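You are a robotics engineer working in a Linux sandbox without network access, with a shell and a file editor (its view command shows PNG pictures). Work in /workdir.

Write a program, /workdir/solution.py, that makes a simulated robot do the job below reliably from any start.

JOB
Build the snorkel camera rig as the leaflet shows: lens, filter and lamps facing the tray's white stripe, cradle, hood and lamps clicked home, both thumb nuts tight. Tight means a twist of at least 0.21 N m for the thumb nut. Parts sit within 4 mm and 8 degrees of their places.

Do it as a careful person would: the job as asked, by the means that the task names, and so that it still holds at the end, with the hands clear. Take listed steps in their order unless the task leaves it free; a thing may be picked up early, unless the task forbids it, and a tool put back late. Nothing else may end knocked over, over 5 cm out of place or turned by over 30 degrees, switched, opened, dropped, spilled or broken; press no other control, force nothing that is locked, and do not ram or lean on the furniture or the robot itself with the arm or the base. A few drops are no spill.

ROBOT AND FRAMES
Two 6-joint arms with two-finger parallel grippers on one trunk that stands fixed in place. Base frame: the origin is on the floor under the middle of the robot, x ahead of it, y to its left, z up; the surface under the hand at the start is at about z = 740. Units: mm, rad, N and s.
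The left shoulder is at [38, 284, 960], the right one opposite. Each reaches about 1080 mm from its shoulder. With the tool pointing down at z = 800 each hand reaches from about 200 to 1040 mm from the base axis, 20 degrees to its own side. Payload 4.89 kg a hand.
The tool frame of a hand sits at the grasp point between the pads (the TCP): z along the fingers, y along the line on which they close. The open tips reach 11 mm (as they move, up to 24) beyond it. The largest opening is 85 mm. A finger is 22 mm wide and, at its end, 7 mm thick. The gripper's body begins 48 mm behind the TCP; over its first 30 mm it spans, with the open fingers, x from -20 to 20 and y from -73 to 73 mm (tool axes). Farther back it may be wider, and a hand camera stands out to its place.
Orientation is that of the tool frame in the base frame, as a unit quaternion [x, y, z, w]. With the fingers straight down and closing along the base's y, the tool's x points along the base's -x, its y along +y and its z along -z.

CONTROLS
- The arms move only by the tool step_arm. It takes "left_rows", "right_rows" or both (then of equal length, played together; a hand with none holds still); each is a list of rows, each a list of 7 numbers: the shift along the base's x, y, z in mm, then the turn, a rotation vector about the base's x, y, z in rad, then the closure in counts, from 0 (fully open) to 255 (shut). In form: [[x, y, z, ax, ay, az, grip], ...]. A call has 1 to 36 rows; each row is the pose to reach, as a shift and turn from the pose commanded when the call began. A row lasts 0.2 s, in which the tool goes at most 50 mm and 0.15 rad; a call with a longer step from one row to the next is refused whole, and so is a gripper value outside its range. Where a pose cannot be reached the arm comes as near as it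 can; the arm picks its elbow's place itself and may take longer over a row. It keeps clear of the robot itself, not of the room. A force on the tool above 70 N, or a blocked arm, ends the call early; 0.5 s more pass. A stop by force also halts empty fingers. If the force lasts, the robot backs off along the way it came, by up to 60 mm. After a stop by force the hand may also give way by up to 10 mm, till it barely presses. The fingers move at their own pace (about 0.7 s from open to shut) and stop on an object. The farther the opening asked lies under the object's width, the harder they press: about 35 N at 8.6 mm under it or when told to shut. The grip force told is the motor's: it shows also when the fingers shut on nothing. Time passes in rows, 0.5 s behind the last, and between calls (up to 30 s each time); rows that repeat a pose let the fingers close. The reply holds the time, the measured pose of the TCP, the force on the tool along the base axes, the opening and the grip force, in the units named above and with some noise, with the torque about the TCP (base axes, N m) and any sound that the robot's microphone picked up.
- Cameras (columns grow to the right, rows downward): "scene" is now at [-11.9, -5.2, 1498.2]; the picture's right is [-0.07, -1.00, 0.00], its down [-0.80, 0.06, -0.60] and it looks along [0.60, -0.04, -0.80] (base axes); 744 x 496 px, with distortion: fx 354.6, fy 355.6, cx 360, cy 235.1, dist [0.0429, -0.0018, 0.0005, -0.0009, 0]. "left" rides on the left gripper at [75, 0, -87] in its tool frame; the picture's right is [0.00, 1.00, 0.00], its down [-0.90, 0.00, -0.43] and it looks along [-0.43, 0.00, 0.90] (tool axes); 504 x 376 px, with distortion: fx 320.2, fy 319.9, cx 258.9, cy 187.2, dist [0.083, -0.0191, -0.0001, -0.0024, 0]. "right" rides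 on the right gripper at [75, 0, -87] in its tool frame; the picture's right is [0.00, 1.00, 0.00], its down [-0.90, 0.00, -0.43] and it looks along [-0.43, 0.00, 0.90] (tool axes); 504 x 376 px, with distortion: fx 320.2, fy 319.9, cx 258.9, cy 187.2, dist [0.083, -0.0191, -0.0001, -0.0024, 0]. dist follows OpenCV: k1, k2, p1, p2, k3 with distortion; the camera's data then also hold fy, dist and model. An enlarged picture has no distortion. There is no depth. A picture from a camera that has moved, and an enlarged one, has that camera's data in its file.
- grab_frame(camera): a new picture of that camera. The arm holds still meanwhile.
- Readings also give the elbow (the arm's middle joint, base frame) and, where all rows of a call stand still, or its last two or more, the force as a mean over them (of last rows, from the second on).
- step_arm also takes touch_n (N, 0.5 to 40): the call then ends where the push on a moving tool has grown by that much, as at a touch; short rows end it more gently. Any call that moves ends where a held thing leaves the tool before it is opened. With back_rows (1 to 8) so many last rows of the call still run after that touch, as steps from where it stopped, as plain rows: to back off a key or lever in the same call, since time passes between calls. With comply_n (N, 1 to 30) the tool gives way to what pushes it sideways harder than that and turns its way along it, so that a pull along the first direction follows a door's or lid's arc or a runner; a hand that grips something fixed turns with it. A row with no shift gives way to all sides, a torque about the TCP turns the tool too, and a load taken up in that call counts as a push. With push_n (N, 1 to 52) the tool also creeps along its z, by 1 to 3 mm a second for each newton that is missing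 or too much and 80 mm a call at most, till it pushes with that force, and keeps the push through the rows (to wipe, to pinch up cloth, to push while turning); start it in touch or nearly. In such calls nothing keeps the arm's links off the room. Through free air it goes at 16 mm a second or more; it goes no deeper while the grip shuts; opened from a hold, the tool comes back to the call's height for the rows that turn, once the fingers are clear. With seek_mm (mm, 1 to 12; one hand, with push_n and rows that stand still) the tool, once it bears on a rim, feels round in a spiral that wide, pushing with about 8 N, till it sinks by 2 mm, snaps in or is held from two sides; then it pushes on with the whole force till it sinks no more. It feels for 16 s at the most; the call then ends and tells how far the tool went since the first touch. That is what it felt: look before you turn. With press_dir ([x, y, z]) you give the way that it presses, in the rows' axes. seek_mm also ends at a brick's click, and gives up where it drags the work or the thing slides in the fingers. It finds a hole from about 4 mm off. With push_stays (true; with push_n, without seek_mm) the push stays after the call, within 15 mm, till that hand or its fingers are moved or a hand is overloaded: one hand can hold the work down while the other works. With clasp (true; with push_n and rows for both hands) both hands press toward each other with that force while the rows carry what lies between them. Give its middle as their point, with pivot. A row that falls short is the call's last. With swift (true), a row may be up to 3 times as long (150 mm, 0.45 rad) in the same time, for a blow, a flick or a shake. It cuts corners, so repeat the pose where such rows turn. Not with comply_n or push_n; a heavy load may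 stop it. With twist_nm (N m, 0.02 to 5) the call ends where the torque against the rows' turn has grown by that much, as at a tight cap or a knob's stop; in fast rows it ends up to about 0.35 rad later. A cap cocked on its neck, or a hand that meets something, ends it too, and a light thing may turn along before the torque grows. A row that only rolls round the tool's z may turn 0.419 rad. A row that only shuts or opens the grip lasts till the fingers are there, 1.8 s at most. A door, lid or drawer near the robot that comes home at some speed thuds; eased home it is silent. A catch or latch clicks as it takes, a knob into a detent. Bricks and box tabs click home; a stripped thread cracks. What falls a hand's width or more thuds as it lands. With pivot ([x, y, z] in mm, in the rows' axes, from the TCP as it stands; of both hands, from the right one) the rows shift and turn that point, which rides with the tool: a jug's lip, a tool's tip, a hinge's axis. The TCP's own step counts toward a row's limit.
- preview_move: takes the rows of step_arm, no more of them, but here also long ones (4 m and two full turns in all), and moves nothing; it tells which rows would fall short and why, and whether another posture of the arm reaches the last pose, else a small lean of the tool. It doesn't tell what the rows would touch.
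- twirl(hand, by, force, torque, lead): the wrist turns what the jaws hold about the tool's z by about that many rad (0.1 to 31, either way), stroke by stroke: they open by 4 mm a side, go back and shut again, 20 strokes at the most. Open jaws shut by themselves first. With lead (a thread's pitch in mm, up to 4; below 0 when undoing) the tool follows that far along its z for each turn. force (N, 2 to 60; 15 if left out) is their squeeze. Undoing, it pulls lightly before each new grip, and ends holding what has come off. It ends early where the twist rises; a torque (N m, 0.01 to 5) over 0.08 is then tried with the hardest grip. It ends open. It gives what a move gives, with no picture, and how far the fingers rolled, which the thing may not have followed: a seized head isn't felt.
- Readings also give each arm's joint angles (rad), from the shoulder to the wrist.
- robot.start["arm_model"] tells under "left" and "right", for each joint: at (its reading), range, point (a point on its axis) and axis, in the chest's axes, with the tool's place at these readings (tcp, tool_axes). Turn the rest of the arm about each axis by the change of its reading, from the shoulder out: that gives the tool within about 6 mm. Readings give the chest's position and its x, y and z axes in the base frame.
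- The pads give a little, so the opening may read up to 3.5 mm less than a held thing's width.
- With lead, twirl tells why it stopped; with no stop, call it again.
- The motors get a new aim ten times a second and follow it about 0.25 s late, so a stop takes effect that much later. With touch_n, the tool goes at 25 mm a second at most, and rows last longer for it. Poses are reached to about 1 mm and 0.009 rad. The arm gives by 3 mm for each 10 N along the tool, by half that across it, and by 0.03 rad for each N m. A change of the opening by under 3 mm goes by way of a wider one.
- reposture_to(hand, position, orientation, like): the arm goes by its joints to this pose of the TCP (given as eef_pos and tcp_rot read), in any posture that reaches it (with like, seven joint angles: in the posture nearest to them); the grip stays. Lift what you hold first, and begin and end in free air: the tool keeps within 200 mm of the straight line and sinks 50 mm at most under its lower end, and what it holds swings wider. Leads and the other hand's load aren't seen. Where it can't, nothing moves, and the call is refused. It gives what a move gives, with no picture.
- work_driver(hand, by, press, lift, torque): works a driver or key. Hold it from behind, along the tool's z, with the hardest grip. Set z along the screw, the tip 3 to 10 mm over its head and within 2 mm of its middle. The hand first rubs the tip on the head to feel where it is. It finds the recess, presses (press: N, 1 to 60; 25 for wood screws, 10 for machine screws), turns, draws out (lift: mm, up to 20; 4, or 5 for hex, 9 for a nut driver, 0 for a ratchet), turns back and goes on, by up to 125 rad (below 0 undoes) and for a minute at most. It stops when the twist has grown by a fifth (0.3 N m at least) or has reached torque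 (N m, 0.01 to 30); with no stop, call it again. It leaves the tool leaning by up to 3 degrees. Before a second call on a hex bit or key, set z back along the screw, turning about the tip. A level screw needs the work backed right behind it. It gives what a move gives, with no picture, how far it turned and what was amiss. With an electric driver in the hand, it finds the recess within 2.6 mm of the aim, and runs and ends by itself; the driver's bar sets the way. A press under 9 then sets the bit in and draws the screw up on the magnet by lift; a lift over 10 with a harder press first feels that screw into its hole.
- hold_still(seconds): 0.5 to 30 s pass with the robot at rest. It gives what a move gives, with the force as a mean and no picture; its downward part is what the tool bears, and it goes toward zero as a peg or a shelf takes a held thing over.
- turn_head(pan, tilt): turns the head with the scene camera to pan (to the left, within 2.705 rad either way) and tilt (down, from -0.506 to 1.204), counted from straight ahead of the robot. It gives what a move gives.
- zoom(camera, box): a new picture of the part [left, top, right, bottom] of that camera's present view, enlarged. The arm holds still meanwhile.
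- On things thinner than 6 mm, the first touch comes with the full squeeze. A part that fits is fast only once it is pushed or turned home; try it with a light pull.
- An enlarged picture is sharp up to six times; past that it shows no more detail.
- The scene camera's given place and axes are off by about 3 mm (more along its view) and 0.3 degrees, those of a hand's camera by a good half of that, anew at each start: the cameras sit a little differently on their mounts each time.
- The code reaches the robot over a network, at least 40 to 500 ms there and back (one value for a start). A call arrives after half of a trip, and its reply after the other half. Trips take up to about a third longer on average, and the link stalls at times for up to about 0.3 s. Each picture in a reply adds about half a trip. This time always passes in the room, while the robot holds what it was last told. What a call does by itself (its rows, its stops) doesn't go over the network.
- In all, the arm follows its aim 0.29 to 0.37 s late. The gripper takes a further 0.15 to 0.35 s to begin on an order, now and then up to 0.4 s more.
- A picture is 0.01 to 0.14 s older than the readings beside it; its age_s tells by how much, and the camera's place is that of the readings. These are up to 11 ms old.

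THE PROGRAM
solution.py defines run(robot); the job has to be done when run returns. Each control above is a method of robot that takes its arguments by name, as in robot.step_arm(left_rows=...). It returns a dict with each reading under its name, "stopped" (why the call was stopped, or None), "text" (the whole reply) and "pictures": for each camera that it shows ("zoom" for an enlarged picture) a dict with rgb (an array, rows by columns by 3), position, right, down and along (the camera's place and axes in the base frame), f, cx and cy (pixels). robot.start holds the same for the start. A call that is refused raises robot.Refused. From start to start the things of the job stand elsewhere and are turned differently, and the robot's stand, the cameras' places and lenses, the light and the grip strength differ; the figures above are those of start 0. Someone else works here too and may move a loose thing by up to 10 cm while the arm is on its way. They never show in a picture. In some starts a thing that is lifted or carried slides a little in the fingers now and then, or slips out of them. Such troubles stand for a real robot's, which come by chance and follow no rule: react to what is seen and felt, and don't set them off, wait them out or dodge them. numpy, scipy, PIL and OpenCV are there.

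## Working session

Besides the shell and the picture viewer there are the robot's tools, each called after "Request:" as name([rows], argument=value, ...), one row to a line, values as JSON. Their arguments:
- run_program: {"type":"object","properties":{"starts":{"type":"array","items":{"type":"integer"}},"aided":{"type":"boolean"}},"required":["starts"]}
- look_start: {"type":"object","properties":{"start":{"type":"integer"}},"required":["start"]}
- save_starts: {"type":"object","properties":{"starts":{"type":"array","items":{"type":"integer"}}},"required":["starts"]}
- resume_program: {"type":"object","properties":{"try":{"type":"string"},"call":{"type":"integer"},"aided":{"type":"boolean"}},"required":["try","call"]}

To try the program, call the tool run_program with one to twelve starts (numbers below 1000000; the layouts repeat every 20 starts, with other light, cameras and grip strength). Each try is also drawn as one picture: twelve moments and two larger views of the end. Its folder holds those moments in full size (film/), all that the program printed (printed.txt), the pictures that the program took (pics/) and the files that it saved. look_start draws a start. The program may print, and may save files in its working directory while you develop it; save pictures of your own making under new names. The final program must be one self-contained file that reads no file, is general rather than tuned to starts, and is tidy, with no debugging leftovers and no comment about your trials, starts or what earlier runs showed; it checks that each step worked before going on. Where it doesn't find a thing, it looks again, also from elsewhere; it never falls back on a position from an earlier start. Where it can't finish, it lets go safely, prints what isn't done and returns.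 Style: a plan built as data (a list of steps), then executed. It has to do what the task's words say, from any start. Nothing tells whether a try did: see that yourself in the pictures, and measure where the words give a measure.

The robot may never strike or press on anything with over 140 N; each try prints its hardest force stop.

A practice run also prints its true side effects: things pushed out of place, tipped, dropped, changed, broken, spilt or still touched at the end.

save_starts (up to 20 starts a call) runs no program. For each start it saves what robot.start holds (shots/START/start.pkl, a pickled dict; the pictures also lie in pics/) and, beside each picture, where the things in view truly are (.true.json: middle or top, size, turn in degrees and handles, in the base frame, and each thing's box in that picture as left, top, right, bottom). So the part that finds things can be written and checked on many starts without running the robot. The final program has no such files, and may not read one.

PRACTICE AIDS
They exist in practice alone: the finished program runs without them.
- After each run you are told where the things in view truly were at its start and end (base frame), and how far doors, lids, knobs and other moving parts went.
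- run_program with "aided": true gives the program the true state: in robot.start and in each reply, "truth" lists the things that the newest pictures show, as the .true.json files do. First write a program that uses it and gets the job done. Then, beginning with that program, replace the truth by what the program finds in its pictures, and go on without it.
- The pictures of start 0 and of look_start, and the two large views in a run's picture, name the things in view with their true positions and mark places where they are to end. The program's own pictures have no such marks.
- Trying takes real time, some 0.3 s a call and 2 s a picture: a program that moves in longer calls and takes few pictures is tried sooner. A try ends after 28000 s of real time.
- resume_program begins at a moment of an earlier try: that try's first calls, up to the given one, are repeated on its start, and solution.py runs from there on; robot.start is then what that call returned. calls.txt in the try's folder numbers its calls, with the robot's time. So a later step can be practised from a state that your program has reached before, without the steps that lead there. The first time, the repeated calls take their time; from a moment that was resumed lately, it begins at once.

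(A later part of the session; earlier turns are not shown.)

```bash
cd /workdir; cat src/40_world.py src/41_grasps.py src/20_parts.py
```

```text
# ----------------------------------------------------------------------------
# What is known of the table, and the room that it leaves to the arms
# ----------------------------------------------------------------------------

CLEAR = 15.0    # least gap to any thing on the way
SAG = 10.0      # more room under a load, which may slide down in the fingers
CRUISE = 85.0   # least height over the table on the way


@dataclass(eq=False)
class Thing:
    kind: str
    local: np.ndarray = None    # its pose in its carrier's frame; None while it is not found
    carrier: object = None      # the stand, the tray or a hand; None for the table
    doubt: float = 3.0          # how much extra room it is given
    studied: bool = False       # whether a close look has told which way it faces
    upset: bool = False         # whether it lies otherwise than upright on the table or in its slot
    leads: tuple = ()           # points round which to look for it, while it is in question how it lies

    @property
    def shape(self):
        return SHAPES[self.kind]

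    @property
    def place(self):
        if self.carrier is None:
            return self.local
        return None if self.carrier.place is None else self.carrier.place @ self.local

    def put(self, place, carrier=None):
        self.carrier, self.local = carrier, place if carrier is None else inverse(carrier.place) @ place

    def question(self):
        if self.place is not None:
            self.leads = (apply(self.place, self.shape.middle), *self.leads)

    def lose(self):
        self.question()
        self.put(None)


class World:
    def __init__(self):
        self.level = 740.0
        self.caution = 1.0      # the share of each thing's doubt that is kept clear
        self.outline = ConvexHull(grid((450, 800), (-450, 450))).equations
        self.leaflet, self.tray, self.stand = Thing("leaflet", doubt=4), Thing("tray"), Thing("stand", doubt=0)
        loose = ["hood", "cradle", "camera"] + [kind for kind in ("lamp", "float", "grip", "weight", "nut") for _ in range(2)]
        self.things = [self.leaflet, self.tray, Thing("bar"), self.stand, *map(Thing, loose),
                       *[Thing(kind, slot, self.stand, 0) for kind, slot in SLOTS.items()]]

    def known(self, *but):
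        return [thing for thing in self.things if thing.place is not None and thing not in but]

    def carried_by(self, carrier):
        return [thing for thing in self.things if thing.carrier is carrier]

    def loose(self, kind):
        return [thing for thing in self.things if thing.kind == kind and thing.carrier is not self.tray]

    def whole(self, thing):
        """The shape of a thing with all that it carries."""
        extra = [solid.moved(part.local) for part in self.carried_by(thing) for solid in part.shape.solids]
        return Shape(*thing.shape.solids, *extra) if extra else thing.shape

    def inland(self, points):
        """How far inside the table's edge these points lie."""
        return -(points[:, :2] @ self.outline[:, :2].T + self.outline[:, 2]).max(1)

    def clearance(self, part):
        """A function that tells how far points lie, in the plane, from all but this part and from the table's edge."""
        taken = cKDTree(np.vstack([apply(thing.place, thing.shape.cloud) for thing in self.known(part)]
                                  + [lead for thing in self.things if thing is not part for lead in thing.leads])[:, :2])
        return lambda points: np.minimum(taken.query(points[:, :2])[0], self.inland(points))

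    def free_spots(self, part, count):
        """Open places on the table, those in easy reach of both hands first."""
        spots = grid(np.arange(380, 800, 30.0), np.arange(-390, 391, 30.0), [self.level])
        free = self.clearance(part)(spots)
        cost, chosen = norm(spots[:, :2] - (540, 0)) - 4 * free.clip(None, part.shape.radius + 80), []
        for _ in range(count):
            chosen.append(spots[cost.argmin()])
            cost[norm(spots - chosen[-1]) < 70] = np.inf
        return chosen

    def slots(self, part):
        """The poses that a part can have in the stand."""
        return [self.stand.place @ SLOTS[part.kind] @ pose(turn=turn * Z) for turn in (0, np.pi) if part.kind in SLOTS]

    def rests(self, part):
        """Gives lists of poses in which a part can be left, with their carrier: upright first, then on an end or a side."""
        shape, spots, clearance = part.shape, self.free_spots(part, 5), self.clearance(part)
        if part.kind == "filter":
            yield self.slots(part), self.stand
        for quarter_turns in [[0 * X], [Y], [2 * X]] if part.kind in ROUND else [[0 * X], [Y, -Y], [X, -X], [2 * X]]:
            lying = [pose(turn=turn * np.pi / 2) @ pose(-shape.middle) for turn in quarter_turns]
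            half = abs(lying[0][:3, :3]) @ shape.half
            if half[:2].min() > 0.15 * half[2]:
                yaws = [0] if part.kind in ROUND and abs(lying[0][2, 2]) > 0.5 else ALL_ROUND[::3]
                places = [pose(spot + half[2] * Z, yaw * Z) @ T for spot in spots for yaw in yaws for T in lying]
                yield [T for T in places if clearance(apply(T, shape.cloud[::7])).min() > 20], None


def glide(side, A, B, step=45.0, turn=0.14):
    """Poses from A (left out) to B along a straight line, turning the way that the wrist allows."""
    first, last = Posture(side, A), Posture(side, B)
    roughly = last.roll + last.swing - first.roll - first.swing
    spin = roughly + wrap(np.arctan2(*B[1::-1, 1]) - np.arctan2(*A[1::-1, 1]) - roughly)
    rest = turn_between(A, pose(turn=-spin * Z) @ B)
    count = int(max(norm(B[:3, 3] - A[:3, 3]) / step, np.hypot(abs(spin) + abs(rest[2]), norm(rest[:2])) / turn)) + 1
    poses = []
    for share in np.arange(1, count + 1) / count:
        T = pose(turn=share * spin * Z) @ pose(turn=share * rest) @ A
        T[:3, 3] = A[:3, 3] + share * (B[:3, 3] - A[:3, 3])
        poses.append(T)
    return poses


class Space:
    """Tells where one hand can be, with the thing that it holds, if any, as (shape, pose in the tool frame)."""

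    def __init__(self, side, world, *but):
        self.side, self.level = side, world.level
        self.clouds = [(apply(thing.place, thing.shape.cloud), world.caution * thing.doubt) for thing in world.known(*but)]
        self.lows = np.array([points.min(0) for points, _ in self.clouds]).reshape(-1, 3)
        self.highs = np.array([points.max(0) for points, _ in self.clouds]).reshape(-1, 3)

    def near(self, corners, reach):
        """The points and doubts of the things that may come within a reach of the box round these corners."""
        apart = np.maximum(self.lows - corners.max(0), corners.min(0) - self.highs).max(1)
        return [self.clouds[k] for k in np.flatnonzero(apart < reach)]

    def gap(self, shape, T):
        gaps, back = [30], inverse(T)
        for points, doubt in self.near(apply(T, shape.corners), 35):
            local = apply(back, points)
            local = local[(abs(local - shape.middle) < shape.half + 35).all(1)]
            if len(local):
                gaps.append(shape.distance(local).min() - doubt)
        return min(gaps)

    def room(self, T, opening, load=None):
        """The least gap between the hand and the things, up to 30 mm; under zero if the arm can't be there."""
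        posture = Posture(self.side, T)
        if posture.spare < 0:
            return posture.spare
        gaps = [self.gap(hand_shape(round(opening)), T), apply(T, LENS_BOX.corners)[:, 2].min() - self.level - 5]
        if load:
            gaps.append(self.gap(load[0], shifted(T @ load[1], -SAG * Z)))
        for a, b, radius in posture.limbs:
            gaps.append(min(a[2], b[2]) - radius - self.level - 10)
            for points, doubt in self.near(np.array([a, b]), radius + 35):
                out = points - a
                out -= (out @ (b - a) / norm(b - a) ** 2).clip(0, 1)[:, None] * (b - a)
                gaps.append(norm(out).min() - doubt - radius)
        return min(gaps)

    def height(self, T, opening, load=None):
        bottom = hand_shape(round(opening)).bottom(T)
        return (min(bottom, load[0].bottom(T @ load[1])) if load else bottom) - self.level

    def hover(self, T, rise, opening, load=None):
        """The lowest pose, at least that far over T, from which the hand may travel; None if there is none."""
        rise = max(rise, CRUISE - self.height(T, opening, load))
        for above in (shifted(T, (rise + more) * Z) for more in range(0, 141, 15)):
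            if self.room(above, opening) < 0:
                break
            if self.room(above, opening, load) >= CLEAR:
                return above
        return None

    def effort(self, T, rise, openings, load):
        """How awkward it is to come straight down to T and to work there; infinite if it can't be done."""
        if T[2, 2] > -0.45 or self.height(T, min(openings)) < -2:
            return np.inf
        opening, room = max(openings), min(self.room(T, opening) for opening in openings)
        above = self.hover(T, rise, opening, load) if room > 0.3 else None
        if above is None:
            return np.inf
        room = min(room, *[self.room(T + share * (above - T), opening) for share in (0.15, 0.35, 0.65)])
        spare = min(Posture(self.side, T).spare, Posture(self.side, above).spare)
        return 8 / (min(room, 25) + 3) + 25 / (spare + 10) + 0.1 * abs(Posture(self.side, T).roll) if room > 0.3 else np.inf

    def route(self, start, goal, opening, load=None):
        """The corners of a free way from start to goal."""
        ends = (start, goal)
        gap = max(min(CLEAR, *[self.room(T, opening, load) for T in ends]) - 3, 0)
        height = min(CRUISE, *[self.height(T, opening, load) for T in ends]) - 3

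        def free(A, B):
            return all(self.room(T, opening, load) >= gap and self.height(T, opening, load) >= height
                       for T in glide(self.side, A, B, 25, 0.12))

        def raised(T, top, inward):
            towards = unit(np.array([60 - T[0, 3], 420 * SIDES[self.side] - T[1, 3], 0]))
            return shifted(T, max(top - T[2, 3], 0) * Z + inward * towards)

        if free(start, goal):
            return [goal]
        for inward, top in itertools.product((0, 50, 130, -80), self.level + np.array([200, 250, 300, 370])):
            A, B = (raised(T, top, inward) for T in ends)
            middle = (A[:3, 3] + B[:3, 3]) / 2
            detours = [[]] + [[frame(middle, *T[:3, :3].T) for T in ends]]
            for corners in ([A, *detour, B, goal] for detour in detours):
                if all(map(free, [start] + corners, corners)):
                    return [T for before, T in zip([start] + corners, corners) if not np.allclose(before, T)]
        raise NoWay(f"the {self.side} hand has no free way")

    def vantage(self, target, distance, yaw, tilt, opening, load=None):
        """A pose from which the hand's camera faces the target, about as asked; None if there is none."""
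        changes = grid(np.radians(np.arange(-180, 180, 20)), (0, -0.25, -0.5), (0, 40, 90, 160))
        for turn, dip, farther in changes[np.argsort(abs(changes) @ (1, 1.5, 0.005), kind="stable")]:
            T = tool_pose(target, yaw + turn, max(tilt + dip, -0.7))
            T = shifted(T, target - apply(T @ LENS_MOUNT, (distance + farther) * Z))
            if (Posture(self.side, T).spare > 15 and self.height(T, opening, load) >= CRUISE
                    and self.room(T, opening, load) >= 25):
                return T
        return None
# ----------------------------------------------------------------------------
# Grasps
# ----------------------------------------------------------------------------

@dataclass(frozen=True, eq=False)
class Grasp:
    tool: np.ndarray    # the tool's pose in the part's frame
    width: float
    play: float         # least gap between each open finger and the part
    cost: float
    seats: bool         # whether the part can be seated from this grasp

    @property
    def opening(self):
        return self.width + 2 * self.play

    @property
    def narrowest(self):
        """The least opening at which the part may be taken to be held."""
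        return max(self.width - 5 if self.seats else 0.7 * self.width, self.width / 2)

    @property
    def parting(self):
        """The opening at which the part is let go."""
        return self.width + 8 if self.seats else self.opening + 2


def pinch(width, floor, yaws, tilts, at=(0, 0), play=3, cost=0.0, seats=True):
    """Grasps with the pads' lowest corner at the height `floor`; yaws and tilts in degrees, the best tilt first."""
    grasps = []
    for yaw, tilt in itertools.product(np.radians(yaws), np.radians(tilts)):
        side = 1 if tilt <= 0 else -1
        T = tool_pose((0, 0, 0), yaw, tilt)
        corner = (*at, floor) - pose(turn=yaw * Z)[:3, 0] * side * 11 * np.cos(tilt) * (1 - abs(tilt) / (np.pi / 4))
        T = shifted(T, corner - apply(T, (11 * side, 0, fingertip(width))))
        grasps.append(Grasp(T, width, play, cost + 2.5 * abs(tilt - np.radians(tilts[0])), seats))
    return grasps


ACROSS_X, ACROSS_Y, TILTS = (90, -90), (0, 180), (0, 15, -15, 30, -30, -39)
GRASPS = {
    "cradle": pinch(39.6, 11.5, ACROSS_Y, TILTS),
    "camera": pinch(58.4, 20, ACROSS_X, TILTS) + pinch(30.1, 20, ACROSS_Y, TILTS, (0, 0.55), cost=1, seats=False),
    "insert": pinch(31.2, 24, ACROSS_Y, TILTS, (3, 0)),
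    "hood": pinch(47.4, 28, ACROSS_Y, (0, 10, -10), (RAIL_X, 0))
    + pinch(54.8, 20, ACROSS_Y, (-30, -20), (RAIL_X, -3.6), cost=1, seats=False),
    "filter": pinch(3, 46.5, ACROSS_Y, TILTS, play=7),
    "weight": pinch(42, 1.5, (0,), (-39,)) + pinch(42, 1.5, (0,), (0, -20), seats=False),
    "grip": pinch(29, 46, (0,), (-39,)) + pinch(29, 46, (0,), (0, -20), seats=False),
    "bar": pinch(28, 1.5, (180,), (0, 12, -12), (50, 0)) + pinch(28, 1.5, (180,), (0, 12, -12), (75, 0), cost=1)
    + pinch(28, 1.5, (0,), (0, -20, -35), cost=1, seats=False),
    "float": pinch(52, 8, (0,), (0, -20, -39)),
    "nut": pinch(30, 1.5, (0,), (0,)) + pinch(30, 1.5, (0,), (-20, -39), cost=1, seats=False),
    "lamp": pinch(35.6, 24, ACROSS_X, TILTS) + pinch(46, 20, ACROSS_Y, TILTS, (0, -2), cost=1, seats=False),
}


def makeshift_grasps(kind, place):
    """Grasps across each axis of a part that lies anyhow, from all slants."""
    shape, grasps = SHAPES[kind], []
    floor = shape.bottom(place) + min(shape.half.min() - 3, 1.2)    # for a thin part the tips slide on the table
    spins = ALL_ROUND[:6] if kind in ROUND else [0]
    aims = np.outer((0, -40, 40, -75, 75), X) if kind == "bar" else np.outer((0, -0.5, 0.5), shape.half * Z)
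    for spin, turn, slant, aim in itertools.product(spins, CUBE_TURNS.as_rotvec(), ALL_ROUND[:6], aims):
        T = place @ pose(shape.middle + aim, spin * Z) @ pose(turn=turn) @ pose(turn=slant * Y)
        across = apply(inverse(T) @ place, shape.corners)[:, 1]
        if T[2, 2] > -0.45 or abs(T[2, 1]) > (0.14 if kind in ROUND else 0.72) or np.ptp(across) > 72:
            continue
        width = np.ptp(across)
        T = T @ pose((0, (across.min() + across.max()) / 2, 7 - fingertip(width)))
        T = shifted(T, max(floor - jaws(round(width)).bottom(T), 0) * way_out(T))
        points = apply(inverse(T) @ place, shape.cloud)
        touched = points[(abs(points[:, 0]) < 11) & (abs(points[:, 2] - fingertip(width) + 19) < 19), 1]
        if len(touched) and np.ptp(touched) > 0.75 * width and hand_shape(round(width + 4)).distance(points).min() > 0:
            T = T @ pose((touched.min() + touched.max()) / 2 * Y)
            cost = norm(apply(inverse(T) @ place, shape.middle) - (fingertip(width) - 7) * Z) / 30 + 1 + T[2, 2] + 2 * abs(T[2, 1])
            grasps.append(Grasp(inverse(place) @ T, np.ptp(touched), width - np.ptp(touched) + 3, cost, False))
    return grasps


def way_out(T):
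    """The steepest way up along the pads of a tool, for each mm of height."""
    return (Z - T[2, 1] * T[:3, 1]) / (1 - T[2, 1] ** 2)


def handiest(space, kind, places, held, rise, openings):
    """Of these poses of a part and those that are the same to it, the best for a hand that holds it so, with the effort."""
    places = [place @ pose(turn=turn * Z) for place in places for turn in SAME.get(kind, (0,))]
    options = [(space.effort(T @ inverse(held), rise, openings, (SHAPES[kind], held)), T) for T in places
               if abs(T[2, :3] @ held[1, :3]) < 0.25]   # the fingers are to open sideways
    return min(options, key=lambda option: option[0], default=(np.inf, None))
# ----------------------------------------------------------------------------
# The things. Each has its origin under its middle, z up and its front at -y.
# ----------------------------------------------------------------------------

POST_X, POST_TOP, DECK = 118.0, 164.0, 14.0
RAIL_X = -6.45


def ring(paint, radius, height, bevel, bore):
    return Shape(disc(paint, radius, (0, height), bevel=(bevel, bevel)), disc(paint, bore, (0, height), hollow=True))


SHAPES = {
    "leaflet": Shape(
        Solid(np.array([(x, y + back, z) for x in both(210) for y, z in ((-98, 6), (50.5, 263)) for back in (0, 4)]), "paper"),
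        Solid(np.array([(x, y, z) for x in both(150) for y, z in ((-92, 0), (100, 0), (40, 220))]), "dark"),
        block("white", both(209), (-92, 100), (0, 4))),
    "tray": Shape(
        block("blue", both(144.2), both(40.95), (2, DECK + 0.2), 14.9),
        block("white", both(125), (-40.8, -33.1), (DECK - 1, DECK + 0.3)),
        block("dark", both(21.6), both(10.55), (DECK, 18.8)),
        *[disc("steel", 3.93, (DECK, POST_TOP), (x, 0), bevel=(0, 1)) for x in both(POST_X)]),
    "cradle": Shape(
        block("dark", both(45.8), both(24.1), (0, 10), 1),
        block("white", both(30), (-24.5, -23), (2, 8.5)),
        block("dark", both(40.8), both(19.8), (10, 24), 4.2),
        block("dark", (-37.15, 24.15), both(16.65), (10.2, 24), hollow=True),
        block("dark", (27.2, 37.4), both(16.65), (10.2, 24), hollow=True)),
    "camera": Shape(
        block("dark", both(29.4), both(15.3), (0, 13.9), 1.5, (1.5, 1.5), soft=True),
        block("white", both(29.2), (-10.4, 15.4), (2, 41.8), 3.1, (0, 3.1), soft=True),
        block("dark", both(25), (15, 15.6), (3, 37)),
        disc("dark", 11.9, (-14.5, -10.4), (0, 28), axis=1),
        disc("red", 5, (41, 42.8), (-16.05, 2.55))),
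    "insert": Shape(block("mint", both(4), both(15.6), (0, 40.2), 2, (2, 2), soft=True)),
    "hood": Shape(
        block("glass", both(44.5), both(23.6), (0, 47), 3.4),
        block("glass", both(44.7), both(23.8), (47, 48.7)),
        block("dark", both(23.2, RAIL_X), (-31, -23.8), (2, 42)),
        block("dark", both(20.65, RAIL_X), (-29, -23.7), (5, 42), hollow=True),
        block("dark", both(16.2, RAIL_X), (-31, -23.6), (5, 42), hollow=True),
        block("dark", (8.25, 35.7), both(6.8), (48.7, 61.8), 1, (0, 1), soft=True)),
    "filter": Shape(
        block("red", both(19.5), both(1.5), (0.3, 39.5)),
        block("red", both(17), both(1.55), (3, 39.5)),
        block("red", both(19.5), both(1.5), (39.5, 58))),
    "stand": Shape(block("wood", both(35.9), both(39.9), (0, 17.9), 4)),
    "weight": ring("brass", 21, 12, 1, 4.7),
    "grip": ring("dark", 14.5, 72, 2.1, 4.6),
    "bar": Shape(
        block("blue", both(138), both(14), (0, 10)),
        *[disc("blue", 5.1, (0, 10), (x, 0), hollow=True) for x in both(POST_X)]),
    "float": ring("orange", 26, 28, 3.8, 4.75),
    "nut": ring("steel", 15, 14, 1, 4.5),
    "lamp": Shape(
        disc("dark", 10.5, (0, 13.5)),
        block("yellow", both(17.8), both(21), (13.5, 43), 5.5, (5.5, 5.5), soft=True),
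        disc("dark", 13, (-24.8, -21), (0, 28.3), axis=1),
        disc("white", 10.8, (-25, -24), (0, 28.3), axis=1),
        disc("dark", 4.9, (42, 43.9), (0, 10))),
}
SLOTS = {"filter": pose((0, -24.1, 6)), "insert": pose((0, 15.8, 6))}    # in the stand
ROUND = ("weight", "grip", "float", "nut")
REVERSIBLE = (*ROUND, "bar")    # these look the same either way up
LETTERING = grid([4], np.arange(-10, 11, 1.5), [30, 32, 34]).reshape(-1, 3, 3)    # points on the insert's upper line of print
ALL_ROUND = np.radians(np.arange(0, 360, 15))
SAME = {"bar": (0, np.pi), **dict.fromkeys(ROUND, ALL_ROUND)}   # the turns about z that leave a part as it was
```

```bash
cd /workdir; cat src/31_paint.py; cat dev/extra.py dev/drop_plan.py dev/mkdrop.py dev/sm.sh dev/f.sh dev/lg.sh
```

```text
# ----------------------------------------------------------------------------
# Finding shapes by their colours
# ----------------------------------------------------------------------------

# How each paint looks, against the table's colour: means and spreads of (brightness, redness, blueness).
PAINTS = {
    "table": [((0, 0, 0), (0.1, 0.018, 0.022)), ((-0.25, 0.01, -0.01), (0.3, 0.03, 0.04))],
    "blue": [((-0.75, -0.65, 0.6), (0.35, 0.15, 0.13)), ((0, -0.45, 0.35), (0.4, 0.2, 0.2))],
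    "brass": [((-0.7, 0.19, -0.72), (0.35, 0.06, 0.2)), ((0.1, 0.1, -0.5), (0.3, 0.07, 0.25))],
    "yellow": [((-0.35, 0.09, -1.05), (0.2, 0.05, 0.2)), ((-0.7, 0.13, -0.8), (0.4, 0.07, 0.3))],
    "orange": [((-0.6, 0.72, -0.85), (0.25, 0.12, 0.2)), ((-1.1, 0.72, -0.55), (0.4, 0.18, 0.25))],
    "red": [((-1.2, 1.2, -0.1), (0.4, 0.45, 0.15)), ((-0.7, 0.65, 0), (0.4, 0.2, 0.13))],
    "dark": [((-1.8, -0.02, 0.06), (0.4, 0.08, 0.1)), ((-0.95, -0.1, 0.17), (0.3, 0.05, 0.08))],
    "glass": [((-0.38, -0.13, 0.08), (0.17, 0.04, 0.04)), ((-0.5, -0.18, 0.1), (0.3, 0.07, 0.06))],
    "mint": [((-0.05, -0.25, -0.1), (0.2, 0.07, 0.06)), ((-0.5, -0.22, -0.18), (0.35, 0.1, 0.1))],
    "steel": [((-0.1, -0.03, 0.09), (0.3, 0.035, 0.035)), ((-0.55, 0.02, 0.02), (0.25, 0.035, 0.05)),
              ((0.42, -0.11, 0.15), (0.15, 0.03, 0.035))],
    "white": [((0.25, -0.08, 0.13), (0.17, 0.035, 0.045)), ((-0.4, -0.03, 0.06), (0.3, 0.04, 0.05))],
    "wood": [((-0.3, 0.16, -0.19), (0.2, 0.035, 0.05)), ((-0.9, 0.2, -0.27), (0.35, 0.05, 0.07)),
             ((-0.33, 0.11, -0.09), (0.15, 0.025, 0.03))],
}


def largest_patch(mask):
    count, labels, stats, _ = cv2.connectedComponentsWithStats(mask)
    if count < 2:
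        raise Trouble("the picture shows nothing that is known")
    return np.argwhere(labels == 1 + stats[1:, cv2.CC_STAT_AREA].argmax())[:, ::-1].astype(np.int32)


class Colours:
    """For each pixel of a view, the evidence for each paint."""

    def __init__(self, view, table_colour):
        self.view = view
        shade = np.log(cv2.GaussianBlur(view.rgb, (0, 0), 0.8) + 12) - table_colour.astype(np.float32)
        look = np.dstack([shade.mean(2), shade[..., 0] - shade[..., 1], shade[..., 2] - shade[..., 1]])
        odds = {paint: sum((1 + (((look - np.float32(mean)) / np.float32(spread)) ** 2).sum(2) / 8) ** -5.5
                           / np.float32(np.prod(spread)) for mean, spread in looks) for paint, looks in PAINTS.items()}
        other = odds["table"] + 0.05 * sum(odds.values()) + 0.3
        self.bare = odds["table"] > 0.5 * sum(odds.values()) + 30
        self.evidence = {paint: np.log((odds[paint] + 0.1) / other).clip(-2, 2) for paint in PAINTS}
        lines = cv2.morphologyEx(look[..., 0], cv2.MORPH_BLACKHAT, np.ones((9, 9))) > 0.12
        self.printed = cv2.erode(cv2.morphologyEx(lines.astype(np.uint8), cv2.MORPH_CLOSE, np.ones((41, 41))), np.ones((31, 31)))
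        self.evidence["paper"] = 4.0 * cv2.dilate(self.printed, np.ones((41, 41))) - 2
        self.open = np.ones(self.bare.shape, np.uint8)

    def rim_of_table(self):
        """The pixels at the corners of the table's outline."""
        return cv2.convexHull(largest_patch(cv2.erode(self.bare * self.open, np.ones((5, 5)))))[:, 0]

    def foot_of_print(self, level):
        """Where the largest printed area, under its middle, meets the table."""
        u, v = largest_patch(self.printed * self.open).T
        lowest = [v[u == column].max() for column in np.unique(u)]
        return self.view.at_height((np.median(u[v > np.median(v)]), np.median(lowest) + 15), level)

    def cover(self, shape, T, wholly=True):
        """Leaves out the pixels that a known thing explains: all that it spans, or those of them that have its paints."""
        for solid in shape.filled:
            explained = self.view.silhouette(solid, T)
            if not wholly and solid.paint not in ("hand", "paper"):
                explained &= self.evidence[solid.paint] > -0.7
            self.open[explained] = 0

    def score(self, shape, poses, count=None):
        """For each pose, the evidence summed over the shape's visible skin, and how large that skin looks."""
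        if len(poses) > 1000:
            return np.hstack([self.score(shape, some, count) for some in np.array_split(poses, len(poses) // 500)])
        points, paints, shown = shape.skin
        seen_as = (inverse(self.view.camera) @ poses).astype(np.float32)
        towards = -np.einsum("nij,ni->nj", seen_as[:, :3, :3], seen_as[:, :3, 3]) - shape.middle
        areas = shown[(towards @ DIRECTIONS.T).argmax(1), :count] * len(points) / len(points[:count])
        local = points[:count].astype(np.float32) @ seen_as[:, :3, :3].transpose(0, 2, 1) + seen_as[:, None, :3, 3]
        uv = self.view.pixels(local).round()
        u, v = uv.clip(0, self.view.size - 1).astype(int).transpose(2, 0, 1)
        areas = areas * self.view.inside(uv) * self.open[v, u] * (1000 / local[..., 2]) ** 2
        total = 0
        for paint in set(paints[:count]):
            k = np.flatnonzero(paints[:count] == paint)
            total = total + (areas[:, k] * self.evidence[paint][v[:, k], u[:, k]]).sum(1)
        return total, areas.sum(1)

    def guesses(self, shape, T, reach, turn, plane=None):
        """Likely poses within a reach and a turn of T, which is moved in its own xy-plane or in the given one."""
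        plane = T if plane is None else plane
        step = np.array([1, 1, 0]) * np.clip(reach / 4, 2, 14) + (0, 0, min(turn / 3, 16 / shape.radius, 0.3) + 1e-9)
        shifts = np.arange(-round(reach / step[0]), round(reach / step[0]) + 1)
        turns = np.arange(-round(turn / step[2]), round(turn / step[2]) + 1)
        moves = grid(shifts, shifts, turns) * step
        near = grid((0, -1, 1), (0, -1, 1), (0, -1, 1) if turn else (0,)) * step

        def rate(moves, count):
            return self.score(shape, plane @ planar(moves) @ inverse(plane) @ T, count)[0]

        scores, found = rate(moves, 200), []
        while len(found) < (6 if turn > 1 else 2) and scores.max() > 0:
            move = moves[scores.argmax()]
            scores[(norm(moves[:, :2] - move[:2]) < 2.5 * step[0]) & (abs(wrap(moves[:, 2] - move[2])) < 0.8)] = 0
            for scale, count in ((0.5, 600), (0.25, 1200), (0.1, None)):
                for _ in range(8):
                    best = rate(move + scale * near, count).argmax()
                    move = move + scale * near[best]
                    if best == 0:
                        break
            found.append(plane @ planar(move[None])[0] @ inverse(plane) @ T)
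        return found

    def spots(self, shape, height, count):
        """Places on a level plane where the shape's paints gather."""
        _, paints, shown = shape.skin
        share = {paint: shown[:, paints == paint].sum() / shown.sum() for paint in set(paints)}
        heat = sum(s * self.evidence[paint].clip(0) for paint, s in share.items()) * self.open
        distance = self.view.reach(self.view.at_height(self.view.size / 2, height))
        size = 0.4 * shape.radius * self.view.f / distance
        shrink = max(1, int(size / 3))
        heat = cv2.GaussianBlur(cv2.blur(heat, (shrink, shrink))[::shrink, ::shrink], (0, 0), size / shrink)
        v, u = np.nonzero((heat == cv2.dilate(heat, np.ones((7, 7)))) & (heat > 0.3 * heat.max() + 1e-3))
        return self.view.at_height(np.column_stack([u, v])[np.argsort(-heat[v, u])[:count]] * shrink, height)

    def judge(self, shape, guesses, sigma=(4, 4, 0, 0, 0, 0.1), about=None):
        """Settles the better guesses on the picture's edges; gives those that will do as (merit, pose)."""
        if not guesses:
            return []
        scores = self.score(shape, np.array(guesses))[0]
        spreads = np.array([3, 2, 1.2, 0.7]) * max(self.view.reach(guesses[0][:3, 3]) / self.view.f, 0.6)
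        good = []
        for k in np.argsort(-scores)[:4]:
            if scores[k] >= scores.max() - 0.3 * abs(scores.max()):
                T, share = settle([self.view], shape, guesses[k], sigma, spreads, about)
                (score,), (area,) = self.score(shape, T[None])
                if will_do(score, area, share):
                    good.append(((score + area) * share, T))
        return good


def will_do(score, area, share):
    return share > 0.42 and score / (area + 1e-9) + 4 * share > 2.4


def best(judged):
    return max(judged, key=lambda entry: entry[0])[1] if judged else None


def tumble(seen, shape, level):
    """Likely poses, the best first, of a shape that may lie anyhow: many random ones climb on the colours of several views."""
    rng = np.random.default_rng(0)
    spots = np.vstack([colours.spots(shape, level + height, 2) for colours in seen for height in (15, 50, 100, 150)]).repeat(150, 0)
    if not len(spots):
        return []
    turns = Rotation.from_euler("xyz", rng.normal(0, (0.2, 0.2, 9), spots.shape)) * CUBE_TURNS[rng.integers(24, size=len(spots))]
    poses, corners = spatial(spots, turns), shape.corners - shape.middle

    def rate(poses, count):
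        poses[:, 2, 3] = np.maximum(poses[:, 2, 3], level - (poses[:, 2, :3] @ corners.T).min(1))
        return sum(colours.score(shape, poses @ pose(-shape.middle), count)[0] for colours in seen)

    for keep, step, count in ((500, 8, 200), (200, 4, 400), (80, 2, 800), (40, 1, 1600)):
        scores = rate(poses, count)
        order = np.argsort(-scores)[:keep]
        poses, scores = poses[order], scores[order]
        for _ in range(25):
            moves = rng.normal(0, step, (2, len(poses), 3)) * (rng.random((2, len(poses), 3)) < 0.5)
            tried = poses @ spatial(moves[0], Rotation.from_rotvec(moves[1] / np.maximum(np.hypot(*[np.roll(shape.half, k) for k in (1, 2)]), 15)))
            rated = rate(tried, count)
            poses[rated > scores], scores = tried[rated > scores], np.maximum(rated, scores)
    return [poses[k] @ pose(-shape.middle) for k in np.argsort(-scores) if scores[k] > 0]


def laid_flat(kind, T, level):
    """The nearest pose in which a part lies squarely on the table."""
    shape, down = SHAPES[kind], -T[2, :3]
    face = down * (1, 1, 0) if kind in ROUND and abs(down[2]) < 0.7 else down * (abs(down) == abs(down).max())
    flat = shape.turned(T, unit(np.cross(face, down)) * np.arccos(min(unit(face) @ down, 1)))
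    return shifted(flat, (level - shape.bottom(flat)) * Z)


def ink(views, T):
    """How much print the views show where an insert with this pose has it."""
    total = 0
    for view, face in itertools.product(views, (T, T @ pose(turn=np.pi * Z))):
        points = apply(face, LETTERING)
        facing = unit(view.camera[:3, 3] - points[0, 0]) @ face[:3, 0]
        shade = np.log(sample(view.rgb, view.project(points))[..., 1] + 12)
        total += max(facing - 0.2, 0) * np.median(abs(np.diff(shade, 2, axis=0)))
    return total


def any_pose(seen, kind, level, guesses, gap):
    """The pose of a part that lies anyhow, on the table or on a thing (gap tells how far those are); None if it doesn't show."""
    shape, views, distinct = SHAPES[kind], [colours.view for colours in seen], []

    def judge(guess, sigma=(4, 4, 4, 0.15, 0.15, 0.15)):
        """The settled guess: how well it fits, the pose, and how large it looks."""
        T, share = settle(views, shape, guess, sigma, (3, 2, 1.2, 0.7), pose(apply(guess, shape.middle)))
        score, area = np.sum([colours.score(shape, T[None]) for colours in seen], (0, 2))
        borne = shape.bottom(T) > level - 3 and (shape.bottom(T) < level + 4 or gap(shape, T) < 5)
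        return (1 + score / area) * share if borne and will_do(score, area, share) else 0, T, area

    for T in tumble(seen, shape, level):
        if len(distinct) < 8 and all(distance_moved(shape, T, other) > 6 for other in distinct):
            distinct.append(T)
    found = max(map(judge, guesses + distinct), key=lambda entry: entry[0] * entry[2], default=(0,))
    if not found[0]:
        return None
    merit, T, _ = max([found] + [judge(shape.turned(found[1], np.pi * axis)) for axis in np.eye(3)], key=lambda entry: entry[0])
    flat_merit, flat, _ = judge(laid_flat(kind, T, level), (4, 4, 0, 0, 0, 0.15))
    return flat if flat_merit > 0.87 * merit or distance_moved(shape, flat, T) < 2.5 else T
import resource as _res, sys as _sys, pickle as _pickle, time as _time, traceback as _tb
_log = open('log.txt', 'w'); _B = []; _n = [0]; _print = print
def _say(*a): _print(*a, file=_log, flush=True)
def print(*a): _say('###', *a, *([_tb.format_exc()] if str(a[0]).startswith('stopped') else [])); _print(*a) if not str(a[0]).startswith('done') else None
def _r(v, n=1): return np.round(np.asarray(v, float), n).tolist()
_call = Link.call
def _call2(self, control, **k):
    r = _call(self, control, **k); _n[0] += 1
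    if control in ('step_arm', 'twirl', 'hold_still'):
        s = k.get('hand') or ('left' if 'left_rows' in k else 'right'); h = [x for x in _B[0].hands if x.side == s][0]
        o = {a: b for a, b in k.items() if not a.endswith('rows') and a not in ('press_dir', 'hand')}
        ex = {a: b for a, b in r.items() if a in ('heard', 'fingers rolled', 'strokes') or 'first touch' in a}
        t = _B[0].world.tray.place; part = ''
        known = ('clock', 'left', 'right', 'chest', 'head ', 'heard', 'stopped', 'the left tool went', 'the right tool went'); odd = [l for l in r['text'].split('\n') if l and not l.startswith(known)]
        if odd: _say('   ??', odd)
        if h.held and t is not None: part = '%s@%s' % (h.held.kind, _r((inverse(t) @ h.held.place)[:3, 3], 2))
        _say('  %d %.0fs %s n%d' % (_n[0], r['clock'], s[0], len(k.get(s + '_rows', []))), _r(r[s + '_eef_pos']), 'F', _r(r[s + '_ft_force'], 0), 'w', r[s + '_gripper_width'], part, o or '', 'TOUCH' if 'as much as was asked' in (r['stopped'] or '') else (r['stopped'] or '')[:200], ex or '')
    return r
Link.call = _call2
_look = Hand.look; _why = ['']
def _look2(self, points=None):
    v = _look(self, points); W = self.world
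    st = [(t.kind, t.place, getattr(t.carrier, 'kind', getattr(t.carrier, 'side', None))) for t in W.things]
    _pickle.dump(dict(why=_why[0], side=self.side, rgb=v.rgb.astype(np.uint8), f=v.f, centre=v.centre, told=v.told, mount=self.mount, offset=self.offset, tool=self.place, width=self.width, things=st, level=W.level, outline=W.outline, truth=self.link.readings.get('truth')), open('v%04d.pkl' % _n[0], 'wb'))
    _say('  %d look %s bias' % (_n[0], _why[0]), _r(self.biases[-1])); return v
Hand.look = _look2
_settle = settle; _quiet = [0]
def settle(view, shape, T, sigma, spreads, about=None):
    P, f = _settle(view, shape, T, sigma, spreads, about)
    if not _quiet[0]:
        A = T if about is None else about
        _say('     settle', [k for k, s in SHAPES.items() if s is shape], 'd', _r(A[:3, :3].T @ (P - T)[:3, 3], 2), _r(A[:3, :3].T @ turn_between(T, P), 3), 'share %.2f' % f, 's', sigma[0])
    return P, f
def _true(kind):
    return [(_r(t['centre'], 0), t.get('yaw'), t.get('tilt')) for t in (_B[0].link.readings.get('truth') or []) if kind in str(t.get('name', ''))]
def _wrap(cls, name, quiet=0):
    f = getattr(cls, name)
    def g(self, *a, **k):
        d = [getattr(x, 'kind', getattr(x, 'side', '')) for x in a if isinstance(x, (Thing, Hand, Step))]
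        _why[0] = name; _quiet[0] += quiet
        if cls is not Colours: _say('>', name, *d, '[%dMB cpu %.0f]' % (_res.getrusage(0).ru_maxrss/1024, _time.process_time()), *['%s tilt %.0f effort %.1f w %.1f' % (x.hand.side, np.degrees(np.arcsin((x.place @ x.grasp.tool)[2, 0])), x.effort, x.grasp.width) for x in a if isinstance(x, Choice)])
        try: r = f(self, *a, **k)
        finally: _quiet[0] -= quiet
        if name == 'survey': _say('   ', [(t.kind, None if t.place is None else _r([*t.place[:3, 3], np.degrees(heading(t.place))], 0)) for t in self.world.things])
        if name == 'calibrate': _say('   ', [_r(h.offset, 2) + _r(h.mount[:3, 3], 2) + _r(turn_between(np.eye(4), h.mount), 4) for h in self.hands], _r(self.world.tray.place[:3, 3], 2))
        if name == 'inspect': _say('    round', _r(a[1], 0), r, *([] if not r else [_r(apply(a[0].place, a[0].shape.middle)), 'up', _r(a[0].place[2, :3], 2), 'x', _r(a[0].place[:3, 0], 2), 'UPSET' if a[0].upset else 'home']), _true(a[0].kind))
        if name in ('salvage', 'shove', 'resume', 'relay'): _say('    ', name, r)
        if name == 'locate': _say('    at', _r([*a[1].place[:3, 3], np.degrees(heading(a[1].place))]))
        return r
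    setattr(cls, name, g)
for _m in 'survey find_standing find_part locate study calibrate measure_tray aim is_seated measure_hold confirm'.split(): _wrap(Sight, _m)
_wrap(Sight, 'inspect', 1)
for _m in 'pick relay set_down seat recover withdraw salvage shove resume put_away'.split(): _wrap(Builder, _m)
_wrap(Colours, 'judge', 1)
_init = Builder.__init__
def _init2(self, robot): _init(self, robot); _B.append(self)
Builder.__init__ = _init2
_run = run
def run(robot):
    t = _time.time()
    try: _run(robot)
    except BaseException: _say(_tb.format_exc()); raise
    finally: _say('real %.0f s' % (_time.time() - t))
# experiment: the real plan, with parts let fall on purpose near the end of the way to their seats
_todo = []; _rng = [None]
_travel = Hand.travel
def _travel2(self, goal):
    part = self.held
    if part and part.kind in _todo and _sys._getframe(1).f_code.co_name == 'bring' and _sys._getframe(2).f_code.co_name == 'seat':
        _todo.remove(part.kind)
        corners = self.space.route(self.place, goal, *self.bulk)
        for c in corners[:-1]: self.go(c)
        back = (self.place - goal)[:3, 3]; d = _rng[0].choice([0, 4, 12, 25, 45])
        self.go(shifted(goal, unit(back) * min(d, norm(back))))
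        _say('=== drop', part.kind, d, _r((inverse(self.world.tray.place) @ part.place)[:3, 3]))
        self.grip(min(self.width + 14, 85)); self.stay(3); self.grip(0)
        raise Trouble('still held')
    _travel(self, goal)
Hand.travel = _travel2
def run(robot):
    s = min(_KEYS, key=lambda k: norm(np.array(_KEYS[k]) - [*robot.start['left_eef_pos'], *robot.start['right_eef_pos']]))
    _rng[0] = np.random.default_rng(s + _SEED); _todo[:] = _CASES[s]
    B = Builder(robot); B.prepare(); last = max(k for k, st in enumerate(PLAN) if st.kind in _todo)
    for step in PLAN[:last + 1]:
        try: B.do(step); _say('=== done', step.kind)
        except Exception as e:
            _say(_tb.format_exc()); _say('=== FAILED', step.kind, repr(e)); _print('FAILED', step.kind, repr(e)); B.world.caution = 1
            if step.kind not in ('insert', 'filter', 'hood', 'camera', 'lamp'): break
            with suppress(Trouble): B.recover()
    B.withdraw()
import sys,pickle; sys.path.insert(0,'/workdir/dev'); import build
K={}
for s in range(20):
    d=pickle.load(open(f'/workdir/shots/{s}/start.pkl','rb')); K[s]=[*d['left_eef_pos'],*d['right_eef_pos']]
t=sys.argv[3] if len(sys.argv)>3 else 'drop_t'
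open('/workdir/solution.py','w').write(build.source()+'\n\n'+open('/workdir/dev/extra.py').read()+'\n_KEYS=%r\n_CASES=%s\n_SEED=%s\n'%(K,sys.argv[1],sys.argv[2])+open('/workdir/dev/%s.py'%t).read())
#!/bin/bash
# summary of drop experiments
for r in "$@"; do echo "--- $r"; grep -E "^(===|###|    round|> (pick|shove|resume)|     (salvage|shove|resume)|Trace|real)" /workdir/runs/$r/log.txt | sed -E 's/ \[[0-9]+MB cpu ([0-9]+)\]/ c\1/; s/\.0([],)])/\1/g; s/-0([],])/0\1/g; s/, /,/g' | cut -c1-200; done
#!/bin/bash
grep -v "^  File\|^    [a-z~^].*[()]$\|^ *[~^]*$" | grep -v "settle \[.*\] .* s 5$" | sed -E 's/ \[[0-9]+MB[^]]*\]//; s/ bias .*//; s/\.0([],])/\1/g; s/-0([],])/0\1/g; s/, /,/g; s/ +$//' | cut -c1-${1:-170}
#!/bin/bash
# lg.sh RUN pattern before after
grep -B$3 -A$4 -- "$2" /workdir/runs/$1/log.txt | sed -E 's/ \[[0-9]+MB[^]]*\]//; s/ bias .*//; s/\.0([],])/\1/g; s/-0([],])/0\1/g; s/, /,/g; s/ +$//' | cut -c1-${5:-150}
```

```bash
cd /workdir; ls runs | tail -30; cat runs/030_start9/log.txt | dev/f.sh 200 | tail -120
```

```text
026_start4
026_start5
027_start0
027_start3
027_start5
027_start6
028_start12
028_start13
028_start7
028_start8
029_start101
029_start103
029_start105
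029_start106
029_start107
029_start109
029_start116
029_start119
029_start12
029_start13
029_start14
029_start2
030_start10
030_start11
030_start17
030_start18
030_start3
030_start4
030_start5
030_start9
> measure_hold left
  485 look measure_hold
     settle ['bar'] d [0.49,0.07,0.3] [-0.003,-0.002,0.002] share 0.47 s 0.4
### bar: the left hand can't put the bar there
> recover
> put_away left
  486 1149s l n2 [588.9,270.7,866.8] F [-2,4,-3] w 28.1 bar@[276.9,1.03,106.67]
> set_down left
  487 1151s l n4 [680.5,210.6,860.8] F [-5,8,0] w 30.7 bar@[255,-106.07,100.68]
> measure_hold left
  488 look measure_hold
     settle ['bar'] d [-0.28,-0.05,0.12] [-0.003,-0.001,-0.001] share 0.11 s 0.4
  489 1154s l n4 [594,263.9,850.2] F [8,-4,0] w 28.8 bar@[273.42,-7.76,98.45]
  490 1155s l n2 [588.6,269.2,849.4] F [5,-5,-1] w 28.8 bar@[276.2,-0.52,97.64]
> measure_hold left
  491 look measure_hold
     settle ['bar'] d [-0.02,-0.09,0.34] [-0.002,-0.001,0] share 0.14 s 0.4
  492 1157s l n2 [588.7,269.5,849.3] F [6,-7,1] w 28.8 bar@[276.44,-0.54,97.52]
  493 1158s l n21 [589.9,269.4,853.3] F [-3,-3,-2] w 28.4 bar@[276.86,-1.69,101.52] {'touch_n': 5} TOUCH
  494 1159s l n21 [590.6,269.3,856.6] F [-2,-4,-2] w 28.4 bar@[276.98,-2.28,104.82] {'touch_n': 5} TOUCH
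  495 1161s l n1 [590.6,269.4,857] F [1,0,0] w 36.6
  496 1163s l n3 [589.3,270,880.3] F [0,0,0] w 36.6
  497 1164s l n2 [588.9,270.1,888.1] F [1,0,-1] w 36.6
> survey
  498 1167s l n11 [396.5,597.2,1080.1] F [0,0,0] w 36.6
    [('leaflet',[910,63,740,-93]),('tray',[567,192,740,148]),('bar',[590,270,753,0]),('stand',[757,376,740,-75]),('hood',[567,192,764,148]),('cradle',[567,192,754,148]),('camera',[572,189,764,148]),('
> measure_tray left
  504 1185s l n12 [536.5,146.3,1001.7] F [0,-1,0] w 36.6
  505 look measure_tray
     settle ['tray'] d [-1.73,1.34,0] [0,0,0] share 0.63 s 3.0
> find_part bar
> inspect bar
  506 1190s l n21 [605.5,362.3,995.5] F [0,-1,0] w 85.0
  507 look inspect
  508 1194s l n14 [494.1,273.8,996.7] F [-1,0,0] w 85.0
  509 look inspect
  510 1198s l n14 [598.5,173.9,996.8] F [0,0,0] w 85.0
  511 look inspect
    round [590,270,758] True [582.5,273.8,824] up [0.18,0.03,0.98] x [-0.97,-0.17,0.18] UPSET [([582,274,825],10,10)]
> resume bar bar
     resume False
> salvage bar
> pick bar left tilt 10 effort 2.2 w 28.0
  512 1212s l n12 [624.8,281.6,922.5] F [0,0,0] w 44.4
> confirm left bar
  513 look confirm
     settle ['bar'] d [-0.21,-0.04,0] [0,0,0] share 0.79 s 1.0
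  514 1213s l n2 [622.9,283.1,923.5] F [0,-1,0] w 44.4
  515 1216s l n4 [622.5,283.5,884.9] F [0,0,0] w 44.4  {'touch_n': 7}
> confirm left bar
  516 look confirm
     settle ['bar'] d [0.24,-0.25,0] [0,0,0] share 0.82 s 1.0
  517 1219s l n6 [622.8,281.3,832.5] F [0,-1,0] w 44.4  {'touch_n': 7}
  518 1220s l n1 [623.4,281.3,832.5] F [1,1,0] w 44.4
  519 1221s l n1 [623.5,281.4,832.6] F [0,0,0] w 27.9
> put_away left
  520 1223s l n5 [624.5,280.4,923.4] F [0,0,-1] w 27.9 bar@[30.68,-77.34,169.79]
> set_down left
  521 1225s l n3 [625.5,281.6,988.9] F [0,1,-1] w 27.9 bar@[30.47,-78.89,235.29]
  522 1228s l n9 [527.1,30,988.5] F [0,0,-1] w 27.9 bar@[-12.12,148.51,227.47]
  523 1229s l n5 [527.8,30.5,846.7] F [0,0,-2] w 27.9 bar@[-12.48,147.23,85.81]
> measure_hold left
  524 look measure_hold
     settle ['bar'] d [0.21,-0.03,-0.29] [-0.002,0.001,-0.001] share 0.84 s 0.4
  525 1231s l n2 [527.9,32.5,846.8] F [-1,0,-2] w 27.9 bar@[-11.42,146.07,85.72]
  526 1236s l n21 [526.6,33.4,763.8] F [0,-1,-2] w 27.9 bar@[-9.85,145.48,2.91] {'touch_n': 5} TOUCH
  527 1237s l n4 [526,34.1,763.9] F [1,0,-2] w 27.9 bar@[-9.11,145.52,2.64] {'touch_n': 5} TOUCH
  528 1238s l n1 [527.2,34.2,763.9] F [0,0,0] w 36.5
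  529 1240s l n5 [527.5,34.8,854.2] F [0,0,0] w 36.5
     salvage True
> find_part bar
> inspect bar
  530 1243s l n11 [551.7,138.9,984.3] F [0,0,0] w 85.2
  531 look inspect
  532 1247s l n14 [412.9,102,985.2] F [0,0,0] w 85.2
  533 look inspect
  534 1251s l n14 [469.5,-30.2,983.8] F [0,0,0] w 85.2
  535 look inspect
    round [500,60,745] True [498.9,62.9,745] up [0,0,1] x [0.71,-0.71,0] home [([498,63,745],-45,0)]
> pick bar left tilt -0 effort 1.0 w 28.0
  536 1264s l n16 [463,97.6,848.4] F [-1,2,0] w 44.5
> locate left bar
  537 look locate
     settle ['bar'] d [0.01,0,0] [0,0,0] share 0.83 s 2.0
    at [498.8,62.7,740,135.1]
  538 1267s l n2 [463.2,97.7,849.5] F [0,0,-1] w 44.5
  539 1270s l n8 [463.4,97.5,778] F [0,-1,-1] w 44.5  {'touch_n': 7}
> confirm left bar
  540 look confirm
     settle ['bar'] d [-0.25,0.06,0] [0,0,0] share 0.79 s 1.0
  541 1272s l n2 [462.6,97.8,764.1] F [0,0,0] w 44.5  {'touch_n': 7}
  542 1273s l n1 [462.7,98.8,764.3] F [0,1,0] w 44.5
  543 1274s l n1 [462.6,98.8,764.2] F [0,0,0] w 27.8
> seat left bar
  544 1276s l n5 [461.9,99,854.6] F [0,0,-2] w 27.8 bar@[-8.78,144.33,90.08]
  545 1277s l n3 [462.2,98.6,939.1] F [0,0,-2] w 27.8 bar@[-9.25,144.51,174.58]
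  546 1279s l n4 [523.5,217.5,955.7] F [0,0,-1] w 27.8 bar@[0.27,0.54,191.77]
> measure_hold left
  547 look measure_hold
     settle ['bar'] d [-0.04,-0.13,0.17] [0,-0.002,0.003] share 0.77 s 0.4
> aim left
  548 look aim
     settle ['tray'] d [0.64,-1.07,1.16] [0,0,-0.002] share 0.70 s 0.6
  549 1281s l n2 [523.9,218.6,955.9] F [0,0,-2] w 27.8 bar@[0.47,-1.27,191.98]
  550 1283s l n5 [523.8,218,936.3] F [0,0,-2] w 27.8 bar@[0.15,-0.78,172.55] {'touch_n': 5}
  551 1284s l n2 [523.6,218.5,929.8] F [0,0,-3] w 27.8 bar@[0.76,-0.95,165.68] {'touch_n': 5}
  552 1286s l n8 [523.8,218.6,907] F [0,0,-2] w 27.8 bar@[0.37,-1.22,143.44] {'touch_n': 5}
  553 1287s l n1 [524,218.8,902.2] F [0,0,-2] w 27.8 bar@[0.35,-1.48,138.54] {'touch_n': 5}
  554 1291s l n15 [523.7,218.4,862.3] F [0,-1,-2] w 27.8 bar@[0.57,-1.04,98.29] {'touch_n': 5} TOUCH
  555 1292s l n1 [523.7,218.4,862.4] F [0,0,0] w 36.4
  556 1294s l n3 [523.5,218.4,891.9] F [0,0,-1] w 36.4
> is_seated left bar
> measure_tray left
  557 1297s l n13 [598.1,239.7,1001] F [0,0,0] w 36.4
  558 look measure_tray
     settle ['tray'] d [0.63,-2.01,0] [0,0,0] share 0.62 s 3.0
     settle ['bar'] d [0.6,1.25,-0.73] [0,0,-0.003] share 0.76 s 1
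=== done bar
> withdraw
  559 1302s l n17 [400.6,601.7,1078.3] F [0,0,0] w 36.4
```

```bash
cd /workdir; cat runs/030_start9/log.txt | dev/f.sh 200 | grep -n "=== drop" ; cat runs/030_start9/log.txt | dev/f.sh 200 | awk '/=== drop bar/{f=1} f' | head -60
```

```text
281:=== drop weight 25 [-135.1,-17,191.8]
451:=== drop grip 45 [87.5,-31.2,182.2]
532:=== drop grip 4 [115.7,-4.8,194.1]
698:=== drop bar 4 [0.7,-2.6,192.6]
=== drop bar 4 [0.7,-2.6,192.6]
  433 996s r n1 [470.7,-33.1,958.5] F [0,0,0] w 42.4 bar@[0.77,-2.64,192.6]
  434 997s r n3 [470.7,-33.1,958.4] F [1,0,-1] w 42.4 bar@[0.77,-2.64,192.5]
  435 998s r n1 [470.7,-33.1,958.4] F [0,1,-1] w 0.0 bar@[0.77,-2.64,192.5]
### bar: the bar is no longer in the right hand
> recover
> survey
  436 1002s r n14 [400.1,-600.2,1078.7] F [0,1,0] w 0.0
    [('leaflet',[910,63,740,-93]),('tray',[487,13,740,68]),('bar',None),('stand',[757,376,740,-75]),('hood',[487,13,764,68]),('cradle',[487,13,754,68]),('camera',[484,7,764,68]),('lamp',[639,-136,740,
> measure_tray left
  442 1016s l n14 [430.8,32.9,1002] F [0,0,0] w 36.9
  443 look measure_tray
     settle ['tray'] d [0.2,0.47,0] [0,0,-0.003] share 0.54 s 3.0
> find_part bar
> inspect bar
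  444 1020s l n14 [400.8,604.3,1078.3] F [0,-1,-1] w 36.9
  445 1024s r n17 [551.1,57,995.1] F [0,1,0] w 85.1
  446 look inspect
  447 1028s r n14 [490.1,-78.2,996.9] F [0,1,-1] w 85.1
  448 look inspect
  449 1033s r n14 [628.5,-116.7,996.3] F [0,0,0] w 85.1
  450 look inspect
    round [577,-36,755] False [([490,14,890],-111,10)]
> inspect bar
  451 1043s r n17 [399.3,-598.2,1081.6] F [0,0,0] w 85.1
  452 1047s l n17 [546.3,86.2,984.6] F [1,0,0] w 85.2
  453 look inspect
  454 1051s l n14 [405.3,61.2,983.9] F [0,0,0] w 85.2
  455 look inspect
  456 1055s l n14 [449.7,-74.2,985.5] F [-1,0,1] w 85.2
  457 look inspect
    round [488,13,745] True [516,82.6,878] up [-0.16,-0.01,0.99] x [0.35,0.92,-0.16] UPSET [([490,14,890],-111,10)]
> resume bar bar
     resume False
> salvage bar
     salvage False
> resume bar bar
     resume False
> salvage bar
     salvage False
> shove bar
  458 1084s l n1 [449.7,-74.1,985.5] F [0,0,0] w 0.0
  459 1088s l n12 [570.9,232.2,939.1] F [0,0,0] w 0.0
  460 1089s l n2 [570.9,230.8,905.1] F [0,0,0] w 0.0
  461 1090s l n2 [571,230.7,891] F [0,1,1] w 0.0  {'touch_n': 7}
  462 1092s l n6 [560.5,204.1,891.4] F [1,0,0] w 0.0  {'touch_n': 12}
  463 1093s l n2 [562.7,210.9,891.7] F [0,1,0] w 0.0
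  464 1094s l n2 [562.7,210.9,901.6] F [0,0,0] w 0.0
     shove True
> find_part bar
> inspect bar
  465 1098s l n14 [559,142.9,1117.8] F [0,-1,0] w 85.2
  466 look inspect
  467 1102s l n14 [423.1,104.1,1118.3] F [0,0,0] w 85.2
  468 look inspect
  469 1106s l n14 [478,-29.4,1116.7] F [0,1,0] w 85.2
  470 look inspect
    round [509,63,878] True [490.1,13.7,888.3] up [0.16,-0.01,0.99] x [-0.35,-0.92,0.16] UPSET [([490,14,890],-111,10)]
> resume bar bar
     resume False
```

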